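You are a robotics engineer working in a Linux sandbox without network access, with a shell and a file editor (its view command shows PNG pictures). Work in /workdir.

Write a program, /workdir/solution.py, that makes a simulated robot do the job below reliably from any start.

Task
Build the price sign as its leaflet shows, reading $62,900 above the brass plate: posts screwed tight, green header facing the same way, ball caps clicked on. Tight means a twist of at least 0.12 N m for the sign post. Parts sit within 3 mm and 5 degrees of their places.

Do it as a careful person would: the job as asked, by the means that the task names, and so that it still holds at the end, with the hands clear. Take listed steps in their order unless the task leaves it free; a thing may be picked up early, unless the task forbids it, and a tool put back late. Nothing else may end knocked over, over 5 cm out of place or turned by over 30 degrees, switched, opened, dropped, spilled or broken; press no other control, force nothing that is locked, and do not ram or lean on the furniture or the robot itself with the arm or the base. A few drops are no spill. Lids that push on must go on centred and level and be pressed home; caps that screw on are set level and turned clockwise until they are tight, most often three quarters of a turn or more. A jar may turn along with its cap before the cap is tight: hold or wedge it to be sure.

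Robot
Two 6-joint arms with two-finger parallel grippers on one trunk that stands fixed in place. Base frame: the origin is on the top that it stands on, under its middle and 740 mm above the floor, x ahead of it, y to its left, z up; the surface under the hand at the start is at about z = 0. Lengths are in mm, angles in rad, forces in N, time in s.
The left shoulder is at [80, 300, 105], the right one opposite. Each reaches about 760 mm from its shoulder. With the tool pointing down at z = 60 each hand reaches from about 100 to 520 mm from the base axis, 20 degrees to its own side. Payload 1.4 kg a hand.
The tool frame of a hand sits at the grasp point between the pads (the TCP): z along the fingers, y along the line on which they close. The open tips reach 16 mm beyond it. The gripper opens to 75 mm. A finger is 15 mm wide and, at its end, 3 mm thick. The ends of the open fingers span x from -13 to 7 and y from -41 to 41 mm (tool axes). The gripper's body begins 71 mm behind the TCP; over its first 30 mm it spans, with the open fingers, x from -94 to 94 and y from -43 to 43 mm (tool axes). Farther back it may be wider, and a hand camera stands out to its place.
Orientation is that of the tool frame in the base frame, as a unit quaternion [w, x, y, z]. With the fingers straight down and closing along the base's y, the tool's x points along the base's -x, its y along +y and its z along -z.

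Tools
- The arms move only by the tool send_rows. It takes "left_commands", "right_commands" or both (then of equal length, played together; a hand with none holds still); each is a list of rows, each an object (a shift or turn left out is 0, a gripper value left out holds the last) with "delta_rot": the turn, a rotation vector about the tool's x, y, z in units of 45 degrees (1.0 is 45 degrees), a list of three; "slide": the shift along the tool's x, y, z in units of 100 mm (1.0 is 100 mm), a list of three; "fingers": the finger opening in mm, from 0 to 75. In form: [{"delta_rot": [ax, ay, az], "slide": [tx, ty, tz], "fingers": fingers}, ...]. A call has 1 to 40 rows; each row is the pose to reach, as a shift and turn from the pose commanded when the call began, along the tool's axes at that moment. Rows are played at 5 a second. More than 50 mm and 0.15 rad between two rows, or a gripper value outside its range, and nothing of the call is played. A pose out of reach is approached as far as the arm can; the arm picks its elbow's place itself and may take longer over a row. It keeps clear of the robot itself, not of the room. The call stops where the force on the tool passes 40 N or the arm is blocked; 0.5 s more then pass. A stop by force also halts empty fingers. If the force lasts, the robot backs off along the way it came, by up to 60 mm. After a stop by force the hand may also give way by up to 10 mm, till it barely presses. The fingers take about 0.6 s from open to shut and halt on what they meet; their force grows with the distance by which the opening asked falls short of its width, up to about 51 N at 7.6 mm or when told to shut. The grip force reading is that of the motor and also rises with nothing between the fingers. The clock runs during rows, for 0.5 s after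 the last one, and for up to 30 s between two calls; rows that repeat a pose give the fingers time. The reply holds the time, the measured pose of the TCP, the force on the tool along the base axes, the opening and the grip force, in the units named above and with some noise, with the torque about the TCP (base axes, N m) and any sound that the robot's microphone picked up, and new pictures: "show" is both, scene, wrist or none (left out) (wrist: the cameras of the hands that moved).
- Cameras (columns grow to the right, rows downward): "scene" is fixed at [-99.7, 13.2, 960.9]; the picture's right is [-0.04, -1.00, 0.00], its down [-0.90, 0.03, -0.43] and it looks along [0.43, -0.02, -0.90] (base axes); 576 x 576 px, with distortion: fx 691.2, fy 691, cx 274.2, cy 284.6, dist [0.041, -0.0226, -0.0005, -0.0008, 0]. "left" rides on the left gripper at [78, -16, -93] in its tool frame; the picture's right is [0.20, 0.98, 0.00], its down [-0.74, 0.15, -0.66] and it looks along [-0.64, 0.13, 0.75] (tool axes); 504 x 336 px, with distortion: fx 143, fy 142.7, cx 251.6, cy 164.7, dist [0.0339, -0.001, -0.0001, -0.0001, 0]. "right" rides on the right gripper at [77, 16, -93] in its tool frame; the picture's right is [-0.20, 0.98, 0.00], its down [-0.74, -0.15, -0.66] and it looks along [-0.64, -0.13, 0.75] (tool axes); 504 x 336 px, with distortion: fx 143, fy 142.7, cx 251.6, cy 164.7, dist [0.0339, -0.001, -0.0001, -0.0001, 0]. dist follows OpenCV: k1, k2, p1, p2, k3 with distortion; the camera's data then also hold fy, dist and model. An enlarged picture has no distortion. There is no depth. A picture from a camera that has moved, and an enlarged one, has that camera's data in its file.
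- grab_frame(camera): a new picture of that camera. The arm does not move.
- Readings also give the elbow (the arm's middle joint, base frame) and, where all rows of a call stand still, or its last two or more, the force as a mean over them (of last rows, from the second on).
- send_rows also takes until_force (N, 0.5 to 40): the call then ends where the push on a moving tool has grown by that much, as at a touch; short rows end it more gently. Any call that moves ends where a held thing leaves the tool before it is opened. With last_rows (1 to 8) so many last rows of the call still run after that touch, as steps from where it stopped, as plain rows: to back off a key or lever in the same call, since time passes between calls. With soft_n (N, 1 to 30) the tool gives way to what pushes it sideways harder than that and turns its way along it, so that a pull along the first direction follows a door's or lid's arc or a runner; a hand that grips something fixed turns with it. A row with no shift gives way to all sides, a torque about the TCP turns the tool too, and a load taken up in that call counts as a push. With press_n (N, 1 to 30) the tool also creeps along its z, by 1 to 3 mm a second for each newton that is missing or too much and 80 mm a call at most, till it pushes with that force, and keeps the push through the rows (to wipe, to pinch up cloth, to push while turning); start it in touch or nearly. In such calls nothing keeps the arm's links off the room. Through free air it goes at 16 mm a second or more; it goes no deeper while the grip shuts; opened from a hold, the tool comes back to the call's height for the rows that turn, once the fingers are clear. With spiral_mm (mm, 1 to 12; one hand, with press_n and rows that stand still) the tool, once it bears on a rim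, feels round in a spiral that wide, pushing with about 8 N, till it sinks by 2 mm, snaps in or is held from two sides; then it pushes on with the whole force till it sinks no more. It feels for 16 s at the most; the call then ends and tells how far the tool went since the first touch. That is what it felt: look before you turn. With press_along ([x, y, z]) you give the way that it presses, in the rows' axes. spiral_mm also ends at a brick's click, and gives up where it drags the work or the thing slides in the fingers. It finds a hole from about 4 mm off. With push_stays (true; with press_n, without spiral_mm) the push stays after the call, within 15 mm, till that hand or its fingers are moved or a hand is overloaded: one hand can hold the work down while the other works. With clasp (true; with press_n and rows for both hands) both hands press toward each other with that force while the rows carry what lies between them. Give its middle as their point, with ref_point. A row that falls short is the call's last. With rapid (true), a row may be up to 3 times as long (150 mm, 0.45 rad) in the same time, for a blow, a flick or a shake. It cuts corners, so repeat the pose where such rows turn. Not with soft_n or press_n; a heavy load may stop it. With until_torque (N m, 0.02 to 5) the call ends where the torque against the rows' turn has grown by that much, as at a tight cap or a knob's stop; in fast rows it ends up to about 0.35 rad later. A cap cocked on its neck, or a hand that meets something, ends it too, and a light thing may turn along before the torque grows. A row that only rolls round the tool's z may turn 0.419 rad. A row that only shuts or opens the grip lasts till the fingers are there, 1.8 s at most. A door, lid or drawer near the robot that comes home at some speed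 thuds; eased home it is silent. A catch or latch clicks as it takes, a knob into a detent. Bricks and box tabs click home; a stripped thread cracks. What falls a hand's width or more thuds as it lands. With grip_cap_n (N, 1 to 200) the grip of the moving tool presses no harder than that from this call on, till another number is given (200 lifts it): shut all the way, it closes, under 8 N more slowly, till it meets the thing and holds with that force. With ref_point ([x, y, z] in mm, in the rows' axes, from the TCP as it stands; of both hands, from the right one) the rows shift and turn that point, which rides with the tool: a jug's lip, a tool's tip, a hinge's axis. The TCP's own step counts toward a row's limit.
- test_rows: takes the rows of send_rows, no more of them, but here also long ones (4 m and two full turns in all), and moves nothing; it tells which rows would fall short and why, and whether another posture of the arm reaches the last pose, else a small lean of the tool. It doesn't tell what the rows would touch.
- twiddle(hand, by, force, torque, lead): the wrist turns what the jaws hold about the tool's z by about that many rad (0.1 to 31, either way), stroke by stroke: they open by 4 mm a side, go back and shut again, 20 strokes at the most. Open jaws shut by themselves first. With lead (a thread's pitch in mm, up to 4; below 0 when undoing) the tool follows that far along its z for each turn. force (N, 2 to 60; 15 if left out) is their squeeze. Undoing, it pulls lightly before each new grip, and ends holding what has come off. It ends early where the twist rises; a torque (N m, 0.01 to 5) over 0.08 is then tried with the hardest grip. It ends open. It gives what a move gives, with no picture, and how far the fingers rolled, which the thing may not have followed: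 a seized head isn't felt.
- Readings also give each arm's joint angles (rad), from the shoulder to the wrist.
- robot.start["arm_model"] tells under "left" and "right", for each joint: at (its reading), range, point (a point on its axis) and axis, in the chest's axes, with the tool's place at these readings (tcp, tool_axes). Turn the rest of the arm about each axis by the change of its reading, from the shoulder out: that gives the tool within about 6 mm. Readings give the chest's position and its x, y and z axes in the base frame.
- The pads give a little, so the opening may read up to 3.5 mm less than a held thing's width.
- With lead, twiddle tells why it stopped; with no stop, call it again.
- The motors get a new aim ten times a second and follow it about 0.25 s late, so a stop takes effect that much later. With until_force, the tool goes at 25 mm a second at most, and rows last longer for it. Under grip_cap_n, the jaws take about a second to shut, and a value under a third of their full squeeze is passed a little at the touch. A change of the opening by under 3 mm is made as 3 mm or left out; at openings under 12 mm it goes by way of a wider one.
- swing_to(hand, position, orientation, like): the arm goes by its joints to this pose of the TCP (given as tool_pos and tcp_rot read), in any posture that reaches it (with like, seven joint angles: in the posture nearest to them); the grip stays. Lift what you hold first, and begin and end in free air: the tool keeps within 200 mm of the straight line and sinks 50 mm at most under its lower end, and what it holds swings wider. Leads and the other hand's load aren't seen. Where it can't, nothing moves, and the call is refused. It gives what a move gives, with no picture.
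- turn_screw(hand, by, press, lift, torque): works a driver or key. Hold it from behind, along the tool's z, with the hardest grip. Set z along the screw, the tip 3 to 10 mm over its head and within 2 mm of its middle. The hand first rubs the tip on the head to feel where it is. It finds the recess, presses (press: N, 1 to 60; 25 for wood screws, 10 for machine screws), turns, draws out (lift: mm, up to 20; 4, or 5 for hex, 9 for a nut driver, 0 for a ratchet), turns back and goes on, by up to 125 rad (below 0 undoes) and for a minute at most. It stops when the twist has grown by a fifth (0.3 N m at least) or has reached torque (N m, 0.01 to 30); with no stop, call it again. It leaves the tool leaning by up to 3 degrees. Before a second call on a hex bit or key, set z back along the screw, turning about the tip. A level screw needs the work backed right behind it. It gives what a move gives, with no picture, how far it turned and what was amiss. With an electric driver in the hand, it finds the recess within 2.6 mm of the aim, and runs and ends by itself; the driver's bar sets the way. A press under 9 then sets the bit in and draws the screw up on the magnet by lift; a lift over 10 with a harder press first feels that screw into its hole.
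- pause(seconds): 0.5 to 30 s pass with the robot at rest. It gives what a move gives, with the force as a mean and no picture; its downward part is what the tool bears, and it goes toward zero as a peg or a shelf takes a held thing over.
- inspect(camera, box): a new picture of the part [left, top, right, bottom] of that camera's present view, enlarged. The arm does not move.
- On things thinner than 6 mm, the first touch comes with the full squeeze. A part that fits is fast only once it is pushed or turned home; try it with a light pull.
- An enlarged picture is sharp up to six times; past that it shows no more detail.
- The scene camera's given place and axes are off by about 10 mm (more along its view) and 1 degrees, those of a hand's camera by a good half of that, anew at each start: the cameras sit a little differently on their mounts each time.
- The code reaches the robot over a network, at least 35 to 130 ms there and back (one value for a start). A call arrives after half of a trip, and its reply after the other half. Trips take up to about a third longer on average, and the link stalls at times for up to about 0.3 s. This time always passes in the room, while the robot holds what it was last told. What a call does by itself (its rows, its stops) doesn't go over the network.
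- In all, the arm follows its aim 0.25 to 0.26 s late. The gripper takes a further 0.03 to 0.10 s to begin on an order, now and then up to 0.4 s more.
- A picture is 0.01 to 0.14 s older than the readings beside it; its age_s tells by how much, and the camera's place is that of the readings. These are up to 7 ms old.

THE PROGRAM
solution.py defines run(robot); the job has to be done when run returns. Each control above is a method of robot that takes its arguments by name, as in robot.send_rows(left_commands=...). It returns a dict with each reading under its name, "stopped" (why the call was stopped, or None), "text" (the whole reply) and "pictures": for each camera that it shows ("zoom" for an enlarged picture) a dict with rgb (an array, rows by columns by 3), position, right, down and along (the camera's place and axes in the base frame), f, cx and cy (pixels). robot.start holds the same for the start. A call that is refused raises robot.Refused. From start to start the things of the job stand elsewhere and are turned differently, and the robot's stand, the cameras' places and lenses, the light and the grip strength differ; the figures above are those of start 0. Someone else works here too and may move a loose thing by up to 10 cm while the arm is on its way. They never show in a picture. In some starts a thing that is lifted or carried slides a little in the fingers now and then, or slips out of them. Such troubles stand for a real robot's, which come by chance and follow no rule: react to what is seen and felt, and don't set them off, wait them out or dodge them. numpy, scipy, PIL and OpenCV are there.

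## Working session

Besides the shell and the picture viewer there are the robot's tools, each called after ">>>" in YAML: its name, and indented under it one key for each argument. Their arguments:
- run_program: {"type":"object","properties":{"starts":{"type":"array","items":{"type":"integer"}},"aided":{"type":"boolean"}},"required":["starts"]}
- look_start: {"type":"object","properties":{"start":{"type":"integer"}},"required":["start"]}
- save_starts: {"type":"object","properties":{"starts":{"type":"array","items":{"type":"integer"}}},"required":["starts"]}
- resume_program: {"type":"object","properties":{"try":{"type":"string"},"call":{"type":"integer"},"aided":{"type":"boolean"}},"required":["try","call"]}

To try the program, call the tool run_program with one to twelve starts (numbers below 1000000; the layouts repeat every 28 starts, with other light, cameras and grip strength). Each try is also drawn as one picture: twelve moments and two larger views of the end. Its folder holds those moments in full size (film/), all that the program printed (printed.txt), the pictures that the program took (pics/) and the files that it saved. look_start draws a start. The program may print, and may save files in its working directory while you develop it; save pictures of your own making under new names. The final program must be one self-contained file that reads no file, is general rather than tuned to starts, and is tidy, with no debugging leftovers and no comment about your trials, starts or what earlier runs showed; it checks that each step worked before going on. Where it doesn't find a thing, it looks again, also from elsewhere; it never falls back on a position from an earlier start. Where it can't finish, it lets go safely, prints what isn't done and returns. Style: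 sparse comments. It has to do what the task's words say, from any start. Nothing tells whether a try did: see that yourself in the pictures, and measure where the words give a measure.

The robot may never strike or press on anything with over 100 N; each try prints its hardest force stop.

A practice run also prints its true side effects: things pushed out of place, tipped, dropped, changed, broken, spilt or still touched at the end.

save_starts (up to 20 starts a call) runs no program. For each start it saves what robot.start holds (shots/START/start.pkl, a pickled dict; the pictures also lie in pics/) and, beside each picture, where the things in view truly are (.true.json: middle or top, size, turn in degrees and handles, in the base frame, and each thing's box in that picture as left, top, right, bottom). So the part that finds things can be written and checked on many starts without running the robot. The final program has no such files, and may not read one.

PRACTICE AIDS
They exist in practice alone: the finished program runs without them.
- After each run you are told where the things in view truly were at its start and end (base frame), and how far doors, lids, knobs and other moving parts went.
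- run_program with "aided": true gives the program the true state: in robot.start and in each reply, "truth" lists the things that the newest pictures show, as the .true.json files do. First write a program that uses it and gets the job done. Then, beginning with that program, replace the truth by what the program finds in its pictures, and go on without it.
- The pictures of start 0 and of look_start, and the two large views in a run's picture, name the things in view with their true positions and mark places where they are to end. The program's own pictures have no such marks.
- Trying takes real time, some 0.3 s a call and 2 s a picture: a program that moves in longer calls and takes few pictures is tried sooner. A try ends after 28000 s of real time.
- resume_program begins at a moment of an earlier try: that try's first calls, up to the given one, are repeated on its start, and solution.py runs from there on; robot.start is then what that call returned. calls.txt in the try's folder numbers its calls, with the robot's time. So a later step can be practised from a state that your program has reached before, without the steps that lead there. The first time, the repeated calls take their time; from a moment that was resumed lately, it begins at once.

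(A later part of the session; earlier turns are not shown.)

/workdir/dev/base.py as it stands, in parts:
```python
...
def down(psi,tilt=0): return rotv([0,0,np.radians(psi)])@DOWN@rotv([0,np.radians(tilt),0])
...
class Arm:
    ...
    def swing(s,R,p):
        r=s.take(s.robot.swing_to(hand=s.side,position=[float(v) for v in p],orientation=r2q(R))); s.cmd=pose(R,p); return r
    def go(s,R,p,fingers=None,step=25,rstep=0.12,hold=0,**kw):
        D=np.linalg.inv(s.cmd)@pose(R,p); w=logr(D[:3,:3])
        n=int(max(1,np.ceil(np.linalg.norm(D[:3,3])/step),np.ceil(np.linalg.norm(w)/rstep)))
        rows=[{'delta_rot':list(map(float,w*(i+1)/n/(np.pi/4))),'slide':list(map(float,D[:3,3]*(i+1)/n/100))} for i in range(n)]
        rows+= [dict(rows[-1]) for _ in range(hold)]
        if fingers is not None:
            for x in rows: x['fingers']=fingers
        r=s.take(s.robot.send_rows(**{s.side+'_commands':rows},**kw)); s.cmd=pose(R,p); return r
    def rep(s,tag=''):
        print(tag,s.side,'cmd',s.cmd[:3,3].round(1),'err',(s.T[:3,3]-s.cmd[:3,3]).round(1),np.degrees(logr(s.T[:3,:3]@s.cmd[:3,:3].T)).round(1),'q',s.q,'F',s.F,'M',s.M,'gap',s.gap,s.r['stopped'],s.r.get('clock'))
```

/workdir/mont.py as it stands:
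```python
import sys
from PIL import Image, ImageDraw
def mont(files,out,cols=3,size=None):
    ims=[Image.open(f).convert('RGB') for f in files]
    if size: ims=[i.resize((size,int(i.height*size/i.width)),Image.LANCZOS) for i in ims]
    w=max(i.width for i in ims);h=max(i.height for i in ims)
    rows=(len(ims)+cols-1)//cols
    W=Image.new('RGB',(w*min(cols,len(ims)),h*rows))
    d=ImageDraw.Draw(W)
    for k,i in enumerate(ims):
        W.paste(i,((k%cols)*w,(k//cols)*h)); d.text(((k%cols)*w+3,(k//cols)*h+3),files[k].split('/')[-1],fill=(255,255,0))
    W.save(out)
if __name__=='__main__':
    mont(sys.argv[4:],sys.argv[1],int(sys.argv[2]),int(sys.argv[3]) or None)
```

>>> run_program:
  starts: [0]

```text
start 0: the program ran to its end; ended at 43 s after 42 calls; force stops 0; side effects: none; picture: runs/005_start0/film.png
truly, at the start (base frame, mm): sign plinth middle [180.0, -64.0, 19.0], turned -79.0 degrees; zero tile middle [379.0, 169.0, 38.0], turned -88.0 degrees; nine tile middle [381.0, 118.0, 38.0], turned -88.0 degrees; dollar tile middle [385.0, 14.0, 38.0], turned -88.0 degrees; two tile middle [386.0, -38.0, 38.0], turned -88.0 degrees; zero tile middle [388.0, -90.0, 38.0], turned -88.0 degrees; six tile middle [392.0, -194.0, 38.0], turned -88.0 degrees; sign header middle [462.0, -20.0, 40.0], turned -92.0 degrees; sign post middle [236.0, 331.0, 47.0], turned -81.0 degrees; sign post middle [407.0, -281.0, 47.0], turned -67.0 degrees; ball cap middle [358.0, 333.0, 12.0], turned 159.0 degrees; ball cap middle [173.0, -299.0, 12.0], turned -178.0 degrees; three tile middle [390.0, -142.0, 38.0], turned -88.0 degrees; light bulb middle [420.0, 462.0, 38.0], turned -90.0 degrees; light bulb middle [420.0, 510.0, 38.0], turned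 -90.0 degrees; bulb block middle [420.0, 510.0, 9.0], turned -90.0 degrees
truly, at the end (base frame, mm): sign plinth middle [180.0, -64.0, 19.0], turned -79.0 degrees; zero tile middle [379.0, 169.0, 38.0], turned -88.0 degrees; nine tile middle [381.0, 118.0, 38.0], turned -88.0 degrees; dollar tile middle [385.0, 14.0, 38.0], turned -88.0 degrees; two tile middle [386.0, -38.0, 38.0], turned -88.0 degrees; zero tile middle [388.0, -90.0, 38.0], turned -88.0 degrees; six tile middle [392.0, -194.0, 38.0], turned -88.0 degrees; sign header middle [462.0, -20.0, 40.0], turned -92.0 degrees; sign post middle [236.0, 331.0, 47.0], turned -81.0 degrees; sign post middle [407.0, -281.0, 47.0], turned -67.0 degrees; ball cap middle [358.0, 333.0, 12.0], turned 159.0 degrees; ball cap middle [173.0, -299.0, 12.0], turned -178.0 degrees; five tile middle [383.0, 66.0, 38.0], turned -88.0 degrees; tile rack middle [386.0, -12.0, 8.0], turned -88.0 degrees; three tile middle [390.0, -142.0, 38.0], turned -88.0 degrees; leaflet middle [605.0, 106.0, 133.0], turned -91.0 degrees
] gap 75.0 None 20.3
 left cmd [190.  20. 131.] err [ 0.2 -0.7  0.1] [-0.2  0.1 -0.1] q [ 1.166  0.305  0.     1.449  1.384  1.569 -0.216] F [-1.2  3.2 -1.9] M [-0.04, 0.0, -0.07] gap 75.0 None 21.1
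 left cmd [190.  20. 132.] err [ 0.2 -0.7 -0.9] [-0.2  0.1 -0.1] q [ 1.166  0.305  0.     1.447  1.384  1.569 -0.216] F [-0.6  2.7 -1.3] M [-0.02, -0.01, -0.04] gap 75.0 None 21.9
 left cmd [190.  20. 134.] err [-0.2 -0.9 -0.4] [-0.2  0.1 -0.1] q [ 1.168  0.307  0.     1.435  1.395  1.569 -0.216] F [-0.5  2.1 -1.6] M [-0.03, -0.03, -0.03] gap 75.0 None 22.6
 left cmd [190.  20. 138.] err [-0.3 -0.3 -0.4] [-0.2  0.1 -0.1] q [ 1.166  0.307  0.     1.419  1.412  1.569 -0.216] F [-0.2  1.7 -0.9] M [-0.02, -0.01, 0.0] gap 75.0 None 23.4
 left cmd [190.  20. 142.] err [-0.3 -0.2  0. ] [-0.2  0.1 -0.1] q [ 1.168  0.309  0.     1.4    1.431  1.569 -0.216] F [-0.1  1.5 -1.7] M [-0.02, 0.02, -0.02] gap 75.0 None 24.2
 left cmd [190.  20. 140.] err [-0.5 -0.1  0.6] [-0.1  0.1 -0.3] q [ 1.168  0.309  0.     1.405  1.426  1.569 -0.215] F [-0.1 -0.2  0.1] M [0.04, 0.03, 0.01] gap 75.0 None 25.0
 left cmd [190.  20. 136.] err [0.2 0.  0. ] [-0.   0.2 -0.1] q [ 1.166  0.307  0.     1.424  1.408  1.569 -0.216] F [ 0.1 -1.1  1.1] M [0.01, 0.01, -0.01] gap 75.0 None 25.8
 left cmd [190.  20. 130.] err [-0.8  0.1  0.4] [ 0.1  0.1 -0.1] q [ 1.168  0.307  0.     1.449  1.388  1.569 -0.215] F [ 0.9 -2.3  0.5] M [0.0, 0.05, -0.04] gap 75.0 None 26.5
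 left cmd [190.  20. 126.] err [-0.2  0.   0.4] [ 0.1  0.1 -0.1] q [ 1.166  0.307  0.     1.464  1.372  1.569 -0.215] F [ 1.5 -2.1  1.2] M [0.02, 0.04, 0.02] gap 75.0 None 27.3
 left cmd [190.  20. 126.] err [-0.2  0.1  0.4] [ 0.1  0.1 -0.1] q [ 1.166  0.307  0.     1.464  1.372  1.569 -0.215] F [ 1.8 -0.6 -0.2] M [0.01, 0.03, -0.01] gap 75.0 None 30.9
 left cmd [190.  20. 100.] err [-0.7  1.3  0. ] [ 0.2  0.1 -0.1] q [ 1.168  0.305  0.     1.573  1.269  1.573 -0.215] F [ 0.4 -1.   1.3] M [-0.02, 0.05, -0.03] gap 0.0 None 32.5
left hand would fall short: row 1 (row 1: joint 6 at its end (1 is at the shoulder); short by 1.0 mm and 0.716 rad; no clear posture reaches the last pose from here)
 right cmd [ 250. -150.  140.] err [-0.6  0.2 -0.2] [ 0.2  0.4 -0.7] q [ 0.723  0.044  0.     1.721  1.379  1.566 -0.316] F [-0.1 -0.3  0.8] M [0.0, 0.0, -0.02] gap 75.0 None 40.3
 right cmd [200. -20. 150.] err [ 0.5 -1.4 -1.6] [-0.2 -0.   0.3] q [ 1.047 -0.449  0.     2.281  0.445  1.435 -0.117] F [1.1 1.5 1.2] M [-0.04, 0.04, 0.04] gap 75.0 None 42.5
```

```bash
cd /workdir; head -60 runs/005_start0/printed.txt | cut -c1-190; ls runs/005_start0/pics; cd runs/005_start0/pics; python3 /workdir/mont.py /workdir/v/a.png 3 0 $(ls *.png | grep -v ^000)
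```

```text
 left cmd [330. 250. 150.] err [ 0.6 -1.  -0.2] [-0.1 -0.1 -0.2] q [0.161 0.178 0.    1.531 1.429 1.569 0.157] F [2.6 0.2 1.2] M [-0.05, -0.02, -0.04] gap 75.0 None 0.9
clock: 0.9
left_tool_pos: [330.6, 249.0, 149.8]
left_tcp_rot: [0.001, 0.002, 1.0, -0.001]
left_wrist_force: [2.6, 0.2, 1.2]
left_moment: [-0.05, -0.02, -0.04]
left_finger_gap: 75.0
left_grip_force: 0.1
left_joint angles: [0.161, 0.178, 0.0, 1.531, 1.429, 1.569, 0.157]
left_elbow: [125.9, 289.1, 365.0]
right_tool_pos: [398.8, -297.8, 131.1]
right_tcp_rot: [0.002, 0.003, 1.0, 0.002]
right_wrist_force: [-0.1, 0.6, -0.3]
right_moment: [0.0, 0.04, 0.02]
right_finger_gap: 75.0
right_grip_force: 0.0
right_joint angles: [0.003, 0.435, 0.0, 1.269, 1.435, 1.567, 0.01]
right_elbow: [191.1, -299.9, 345.0]
chest position: [-0.0, -0.1, 105.1]
chest axes: [[1.0, 0.0, 0.0], [0.0, 1.0, 0.0], [0.0, 0.0, 1.0]]
 left cmd [270. 150. 150.] err [ 0.6 -0.2 -1.7] [-0.   0.3  0.6] q [ 0.723  0.079  0.     1.651  1.414  1.567 -0.663] F [ 1.3 -1.2  1.6] M [-0.03, 0.01, 0.03] gap 75.0 None 3.9
 left cmd [190.  20. 130.] err [ 0.1 -1.2  0.2] [-0.   0.2 -0.4] q [ 1.166  0.312  0.     1.442  1.389  1.567 -0.22 ] F [-0.7  0.5 -0.3] M [0.01, 0.05, -0.02] gap 75.0 None 5.9
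clock: 5.9
left_tool_pos: [190.1, 18.8, 130.2]
left_tcp_rot: [-0.001, 0.639, 0.769, -0.001]
left_wrist_force: [-0.7, 0.5, -0.3]
left_moment: [0.01, 0.05, -0.02]
left_finger_gap: 75.0
left_grip_force: 0.1
left_joint angles: [1.166, 0.312, 0.0, 1.442, 1.389, 1.567, -0.22]
left_elbow: [100.0, 207.0, 356.1]
right_tool_pos: [398.7, -297.9, 131.1]
right_tcp_rot: [0.002, 0.003, 1.0, 0.002]
right_wrist_force: [0.0, -0.4, 0.0]
right_moment: [0.0, -0.02, -0.02]
right_finger_gap: 75.0
right_grip_force: 0.1
right_joint angles: [0.003, 0.435, 0.0, 1.269, 1.435, 1.567, 0.01]
right_elbow: [191.1, -299.9, 345.0]
left joints allow a turn about the tool's z of: [1.92, -2.269]
chest position: [-0.0, -0.1, 105.1]
chest axes: [[1.0, 0.0, 0.0], [0.0, 1.0, 0.0], [0.0, 0.0, 1.0]]
dict_keys(['scene', 'left'])
 left cmd [191.  20. 130.] err [-0.4 -0.7 -0.5] [ 0.1  0.2 -0.2] q [ 1.164  0.312  0.     1.447  1.386  1.569 -0.216] F [ 0.3 -2.3  0.7] M [-0.01, 0.04, -0.01] gap 75.0 None 6.8
 left cmd [192.  20. 130.] err [-0.7 -0.3 -0.7] [ 0.1  0.2 -0.1] q [ 1.162  0.312  0.     1.447  1.386  1.569 -0.218] F [ 0.2  0.  -0.3] M [-0.03, 0.04, 0.03] gap 75.0 None 7.6
 left cmd [193.  20. 130.] err [-1.   0.  -0.7] [0.1 0.2 0. ] q [ 1.161  0.312  0.     1.447  1.386  1.569 -0.218] F [ 0.2  0.9 -1.6] M [0.0, 0.02, 0.01] gap 75.0 None 8.4
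 left cmd [194.  20. 130.] err [-1.5  0.2 -0.7] [0.1 0.1 0. ] q [ 1.159  0.312  0.     1.447  1.386  1.569 -0.218] F [-0.2  0.3 -1.2] M [0.01, 0.04, 0.05] gap 75.0 None 9.2
 left cmd [196.  20. 130.] err [-1.8  0.6 -0.7] [0.1 0.1 0.3] q [ 1.152  0.312  0.     1.445  1.386  1.569 -0.222] F [-2.1  2.6 -1.2] M [-0.03, 0.01, 0.02] gap 75.0 None 10.0
 left cmd [198.  20. 130.] err [-0.8  0.3  0.5] [-0.2  0.1  0.3] q [ 1.145  0.314  0.     1.436  1.386  1.569 -0.229] F [-1.7  2.7 -1.7] M [-0.02, -0.01, 0.04] gap 75.0 None 10.7
 left cmd [197.  20. 130.] err [-0.4 -0.2  0.6] [-0.3 -0.   0.2] q [ 1.148  0.314  0.     1.438  1.386  1.569 -0.227] F [-0.1  0.7  0.2] M [-0.02, 0.03, -0.02] gap 75.0 None 11.5
 left cmd [196.  20. 130.] err [-0.4 -0.1  0.7] [-0.2  0.1  0.1] q [ 1.15   0.314  0.     1.438  1.386  1.569 -0.227] F [ 0.9 -1.6  2. ] M [-0.02, 0.04, 0.03] gap 75.0 None 12.3
 left cmd [195.  20. 130.] err [-0.1 -0.3  0.3] [-0.1  0.1  0. ] q [ 1.152  0.314  0.     1.44   1.386  1.569 -0.227] F [ 1.6 -1.5  0.8] M [-0.03, -0.02, -0.06] gap 75.0 None 13.1
 left cmd [193.  20. 130.] err [-0.3  0.9 -1.3] [ 0.1  0.2 -0.1] q [ 1.159  0.311  0.     1.45   1.384  1.569 -0.223] F [ 1.3 -3.1  0.8] M [0.0, 0.03, 0.0] gap 75.0 None 13.9
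 left cmd [190.  20. 130.] err [ 0.2 -0.2 -1.1] [ 0.1  0.2 -0.1] q [ 1.166  0.311  0.     1.45   1.384  1.569 -0.218] F [ 1.  -2.4  0.1] M [-0.02, -0.01, 0.0] gap 75.0 None 14.8
 left cmd [190.  21. 130.] err [-0.4  0.3 -1.1] [ 0.1  0.2 -0.1] q [ 1.166  0.304  0.     1.459  1.382  1.569 -0.218] F [ 1.3 -4.   1.7] M [0.02, 0.01, -0.01] gap 75.0 None 15.6
 left cmd [190.  22. 130.] err [-0.9  0.4 -0.6] [ 0.1  0.2 -0.1] q [ 1.166  0.3    0.     1.463  1.382  1.569 -0.218] F [ 0.4 -2.7  0.7] M [-0.02, 0.04, 0.01] gap 75.0 None 16.4
 left cmd [190.  23. 130.] err [-0.5 -0.1 -0.3] [ 0.1  0.1 -0.1] q [ 1.164  0.297  0.     1.464  1.382  1.569 -0.218] F [ 0.8 -2.8  0.2] M [0.01, 0.02, -0.03] gap 75.0 None 17.1
 left cmd [190.  25. 130.] err [-1.1  0.5 -0.5] [0.1 0.1 0. ] q [ 1.161  0.288  0.     1.478  1.379  1.569 -0.218] F [ 1.1 -4.1  0.8] M [-0.01, 0.04, 0.0] gap 75.0 None 17.9
 left cmd [190.  24. 130.] err [-1.2  1.1 -0.8] [ 0.1  0.1 -0.1] q [ 1.162  0.288  0.     1.478  1.379  1.569 -0.218] F [-0.6  0.   0. ] M [0.01, 0.05, -0.03] gap 75.0 None 18.7
 left cmd [190.  22. 130.] err [0.  0.1 0. ] [-0.1  0.1 -0.1] q [ 1.162  0.297  0.     1.464  1.379  1.569 -0.218] F [-0.6  3.7 -1.8] M [-0.02, 0.05, -0.03] gap 75.0 None 19.5
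000_left.json
000_left.png
000_right.json
000_right.png
000_scene.json
000_scene.png
003_left.json
003_left.png
003_scene.json
003_scene.png
004_zoom.json
004_zoom.png
037_left.json
037_left.png
038_zoom.json
038_zoom.png
047_right.json
047_right.png
048_scene.json
048_scene.png
```

View /workdir/v/a.png

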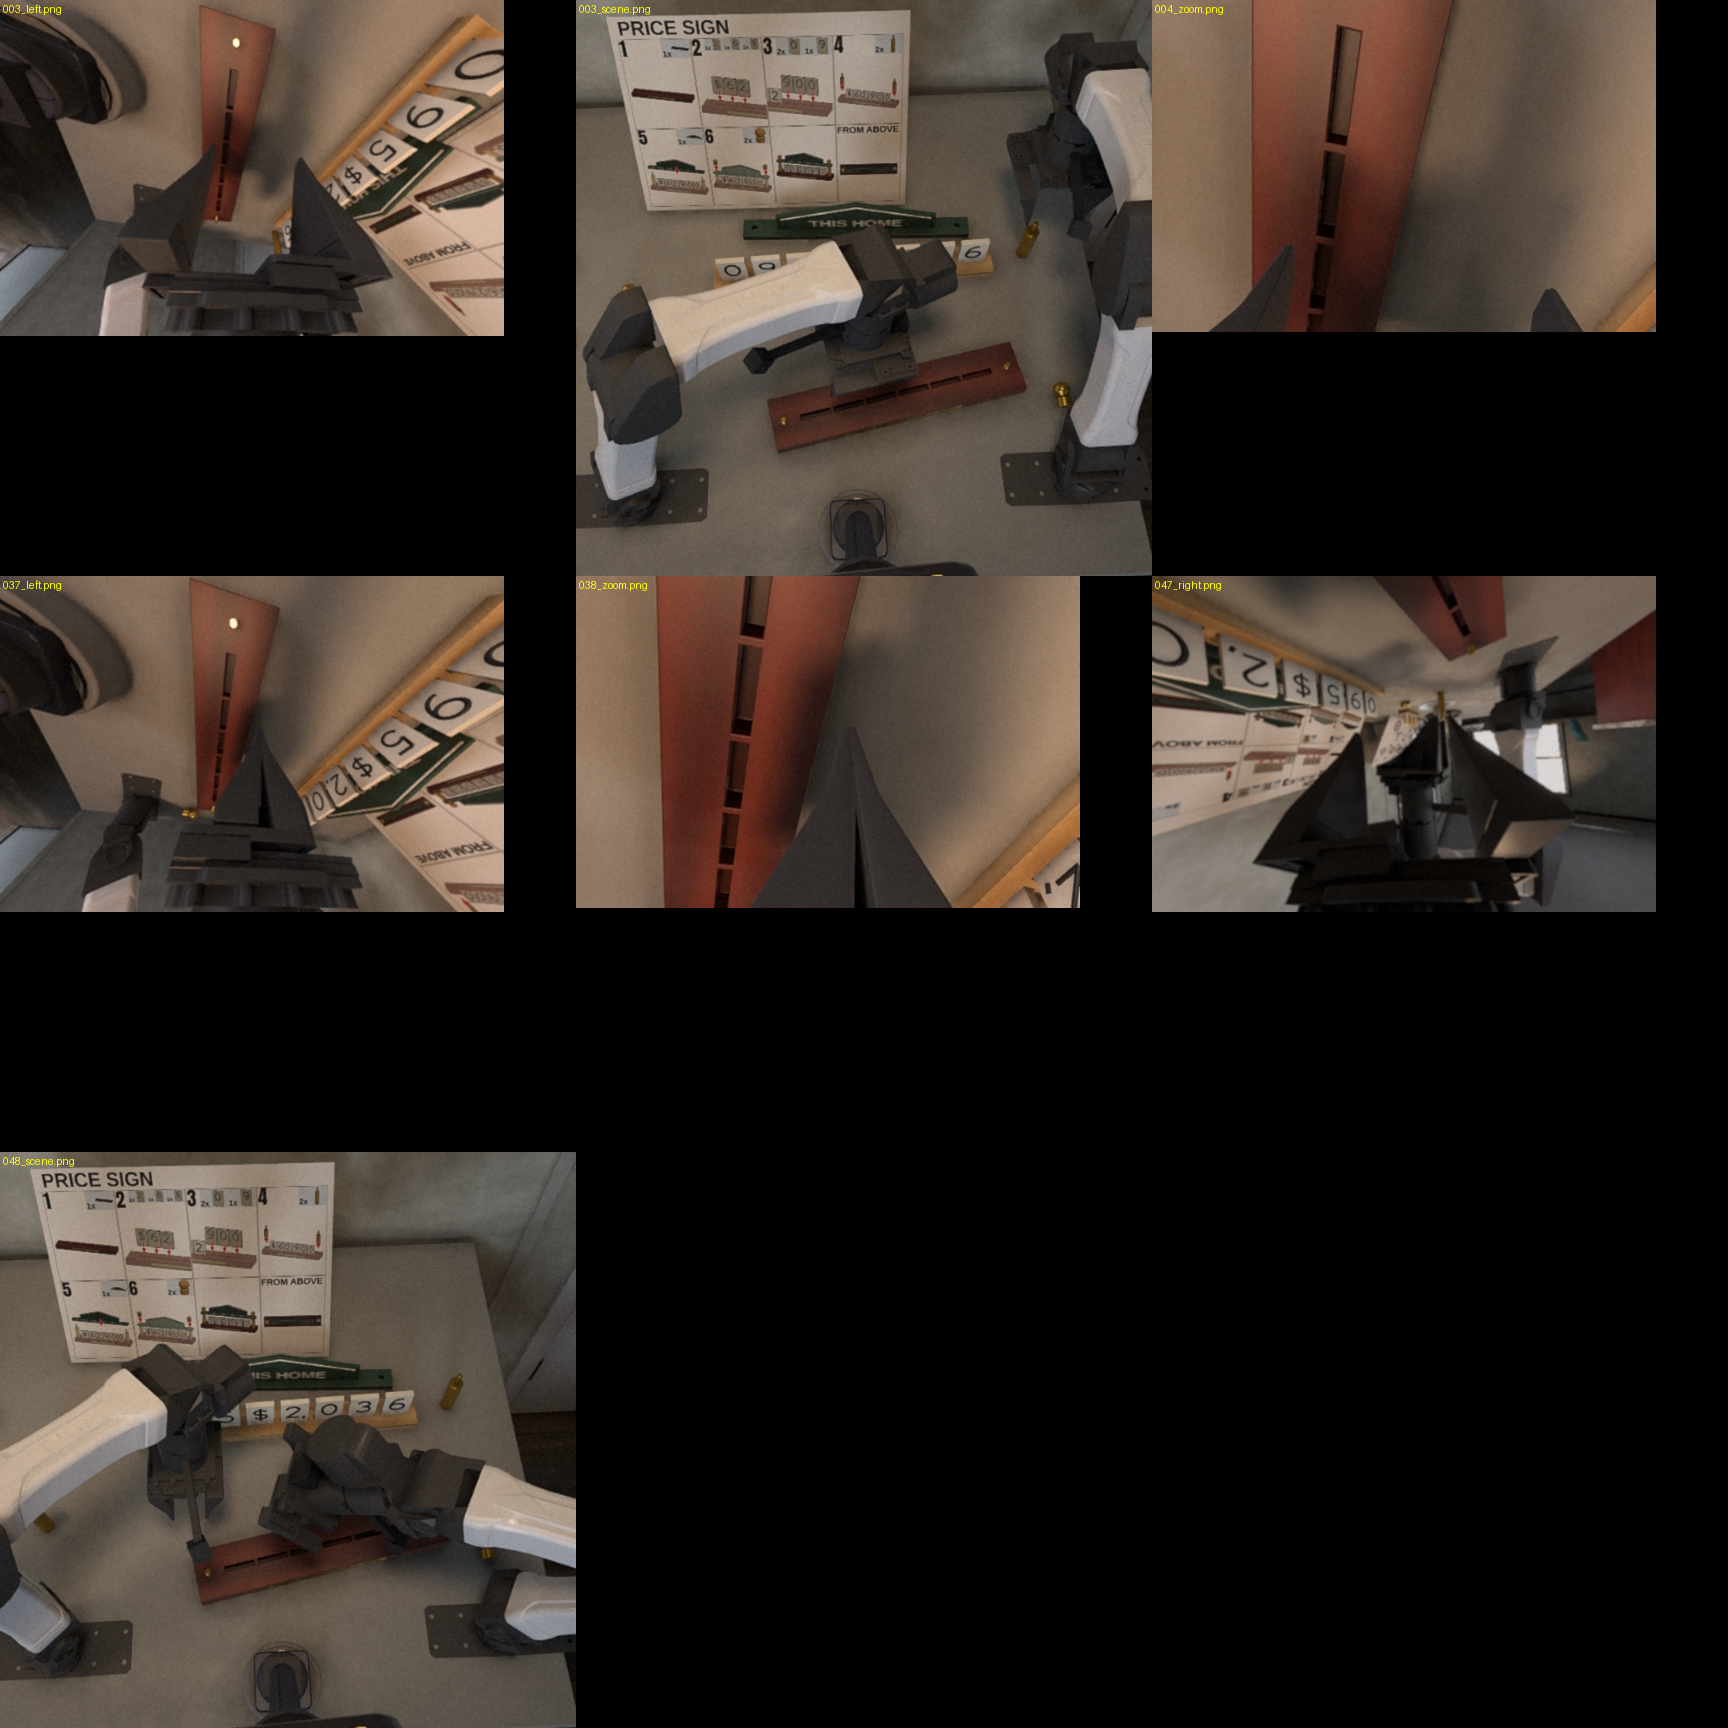

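```bash
cd /workdir; cat > dev/t2.py <<'E'
exec(open('dev/base.py').read())
import json
def proj(p,X):
    X=np.atleast_2d(X)-p['position']; x,y,z=X@p['right'],X@p['down'],X@p['along']; x,y=x/z,y/z
    r=x*x+y*y;k=p['dist'];s=1+k[0]*r+k[1]*r*r
    return np.c_[p['cx']+p['f']*x*s,p['cy']+p['fy']*y*s]
for s in range(28):
    st=pickle.load(open(f'shots/{s}/start.pkl','rb'));p=st['pictures']['scene'];im=p['rgb'].astype(float)
    l=np.log(cv2.GaussianBlur(im,(0,0),.8)+4); u=l[...,0]-l[...,1]; v=l[...,1]-l[...,2]
    box=im[250:480,100:480].reshape(-1,3); med=np.median(box,0); u0=np.median(u[250:480,100:480]);v0=np.median(v[250:480,100:480])
    print(s,med,'%.2f %.2f'%(u0,v0))
    if s in(0,4,16,8):
        out=np.hstack([p['rgb'][...,::-1],cv2.applyColorMap(np.clip(128+(u-u0)*200,0,255).astype('u1'),cv2.COLORMAP_TURBO),cv2.applyColorMap(np.clip(128+(v-v0)*150,0,255).astype('u1'),cv2.COLORMAP_TURBO)])
        globals().setdefault('O',[]).append(out[100:500])
cv2.imwrite('v/a.png',np.vstack(O[:3]))
E
python3 dev/t2.py | paste - - - -
```

```text
0 [101.  89.  75.] 0.12 0.16	1 [109.  97.  83.] 0.12 0.14	2 [124. 106.  90.] 0.15 0.15	3 [104.  93.  78.] 0.11 0.16
4 [129. 114. 100.] 0.11 0.12	5 [111.  94.  81.] 0.15 0.14	6 [116. 107.  93.] 0.07 0.14	7 [109.  96.  83.] 0.12 0.14
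8 [102.  94.  79.] 0.08 0.17	9 [107.  92.  79.] 0.14 0.15	10 [112.  98.  83.] 0.12 0.16	11 [118. 107.  91.] 0.10 0.15
12 [116. 104.  94.] 0.11 0.10	13 [131. 111.  94.] 0.16 0.16	14 [98. 87. 78.] 0.09 0.10	15 [114.  97.  82.] 0.13 0.15
16 [94. 92. 87.] 0.03 0.06	17 [126. 108.  90.] 0.15 0.17	18 [103.  96.  86.] 0.05 0.11	19 [115. 100.  89.] 0.13 0.12
20 [104.  92.  81.] 0.10 0.12	21 [118. 102.  88.] 0.14 0.15	22 [129. 109.  93.] 0.16 0.14	23 [116. 103.  92.] 0.12 0.10
24 [111.  97.  82.] 0.12 0.15	25 [98. 86. 72.] 0.12 0.17	26 [135. 113.  96.] 0.17 0.16	27 [118. 103.  89.] 0.12 0.14
```

View /workdir/v/a.png

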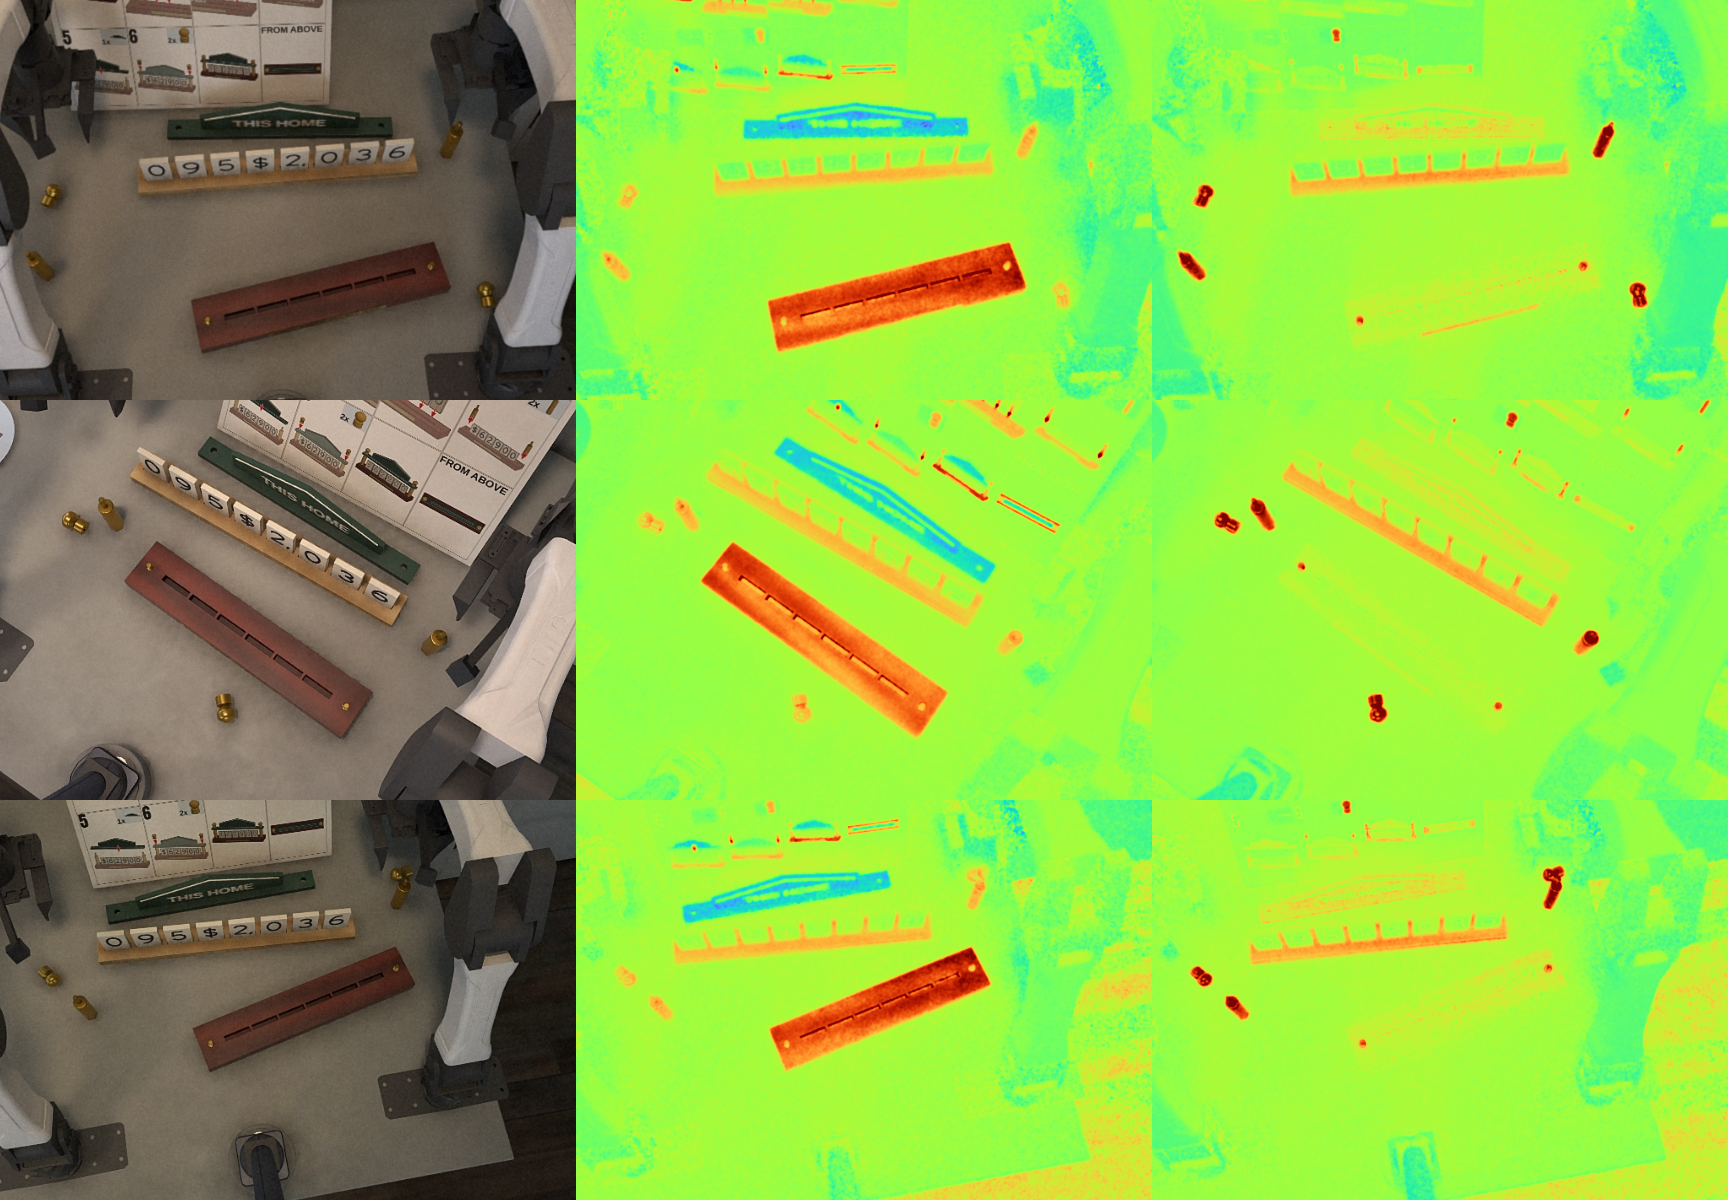

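```bash
cd /workdir; cat > dev/p2.py <<'E'
def proj(p,X):
    X=np.atleast_2d(X)-p['position']; x,y,z=X@p['right'],X@p['down'],X@p['along']; x,y=x/z,y/z
    r=x*x+y*y;k=p['dist'];s=1+k[0]*r+k[1]*r*r
    return np.c_[p['cx']+p['f']*x*s,p['cy']+p['fy']*y*s]
def run(robot):
    L,R=Arm(robot,'left'),Arm(robot,'right')
    tr={t['name']:t for t in robot.start['truth']}
    sc=robot.start['pictures']['scene']
    D=[]
    def keep(tag,r,A=None):
        for k,p in r['pictures'].items():
            D.append(dict(tag=tag,cam=k,pic=p,side=A and A.side,q=None if A is None else A.q.copy(),T=None if A is None else A.T.copy(),gap=A and A.gap,F=A and A.F))
    def szoom(tag,X,h):
        c=proj(sc,X)[0]; c=np.clip(c,h,576-h)
        keep(tag,robot.inspect(camera='scene',box=[int(c[0]-h),int(c[1]-h),int(c[0]+h),int(c[1]+h)]))
    pl=tr['sign plinth'];c=np.array(pl['centre']);y=np.radians(pl['yaw']);ex=np.array([np.cos(y),np.sin(y),0])
    if ex[1]>0: ex=-ex
    psi=np.degrees(np.arctan2(ex[1],ex[0]))
    for k in (-1,0,1): szoom('plinth',c+ex*k*125,52)
    h=tr['sign header'];y=np.radians(h['yaw'])
    for k in (-1,0,1): szoom('header',np.array(h['centre'])+np.array([np.cos(y),np.sin(y),0])*k*125,52)
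    for n in ('nine tile','two tile','three tile'): szoom('rack',np.array(tr[n]['centre']),66)
    for A,sg in ((L,1),(R,-1)):
        A.swing(down(0),[330,250*sg,150])
        for g in (75,40,12,0):
            A.go(down(0),[330,250*sg,150],fingers=g,hold=4)
            keep('fing',robot.inspect(camera=A.side,box=[168,100,336,212]),A)
        A.go(down(0),[330,250*sg,150],fingers=40,hold=3)
        p0=psi if sg>0 else psi+180
        for s,off,z,dp,tl in ((100,0,120,0,0),(100,0,90,0,0),(60,0,90,0,0),(100,0,90,0,0),(100,0,90,10,0),(100,0,90,0,0),(100,0,90,-10,0),(100,0,90,0,0),(100,20,90,0,0),(100,0,90,0,0),(100,-20,90,0,0),(100,0,90,0,0),(0,0,90,0,0),(-50,0,100,0,0),(0,0,130,0,-30),(60,0,130,0,-45),(100,0,130,30*sg,0),(140,0,120,60*sg,0),(140,0,120,90*sg,0),(100,0,140,0,-20)):
            P=c-ex*s*sg+np.cross([0,0,1],ex)*off;P[2]=z
            A.go(down(p0+dp,tl),P,show='wrist');A.rep();keep('raw',A.r,A)
            keep('zoom',robot.inspect(camera=A.side,box=[126,0,378,168]),A)
        A.go(down(0),[330,270*sg,150])
    pickle.dump(dict(D=D,start=robot.start),open('data.pkl','wb'))
E
cat dev/base.py dev/p2.py > solution.py
```

```text
(no output)
```

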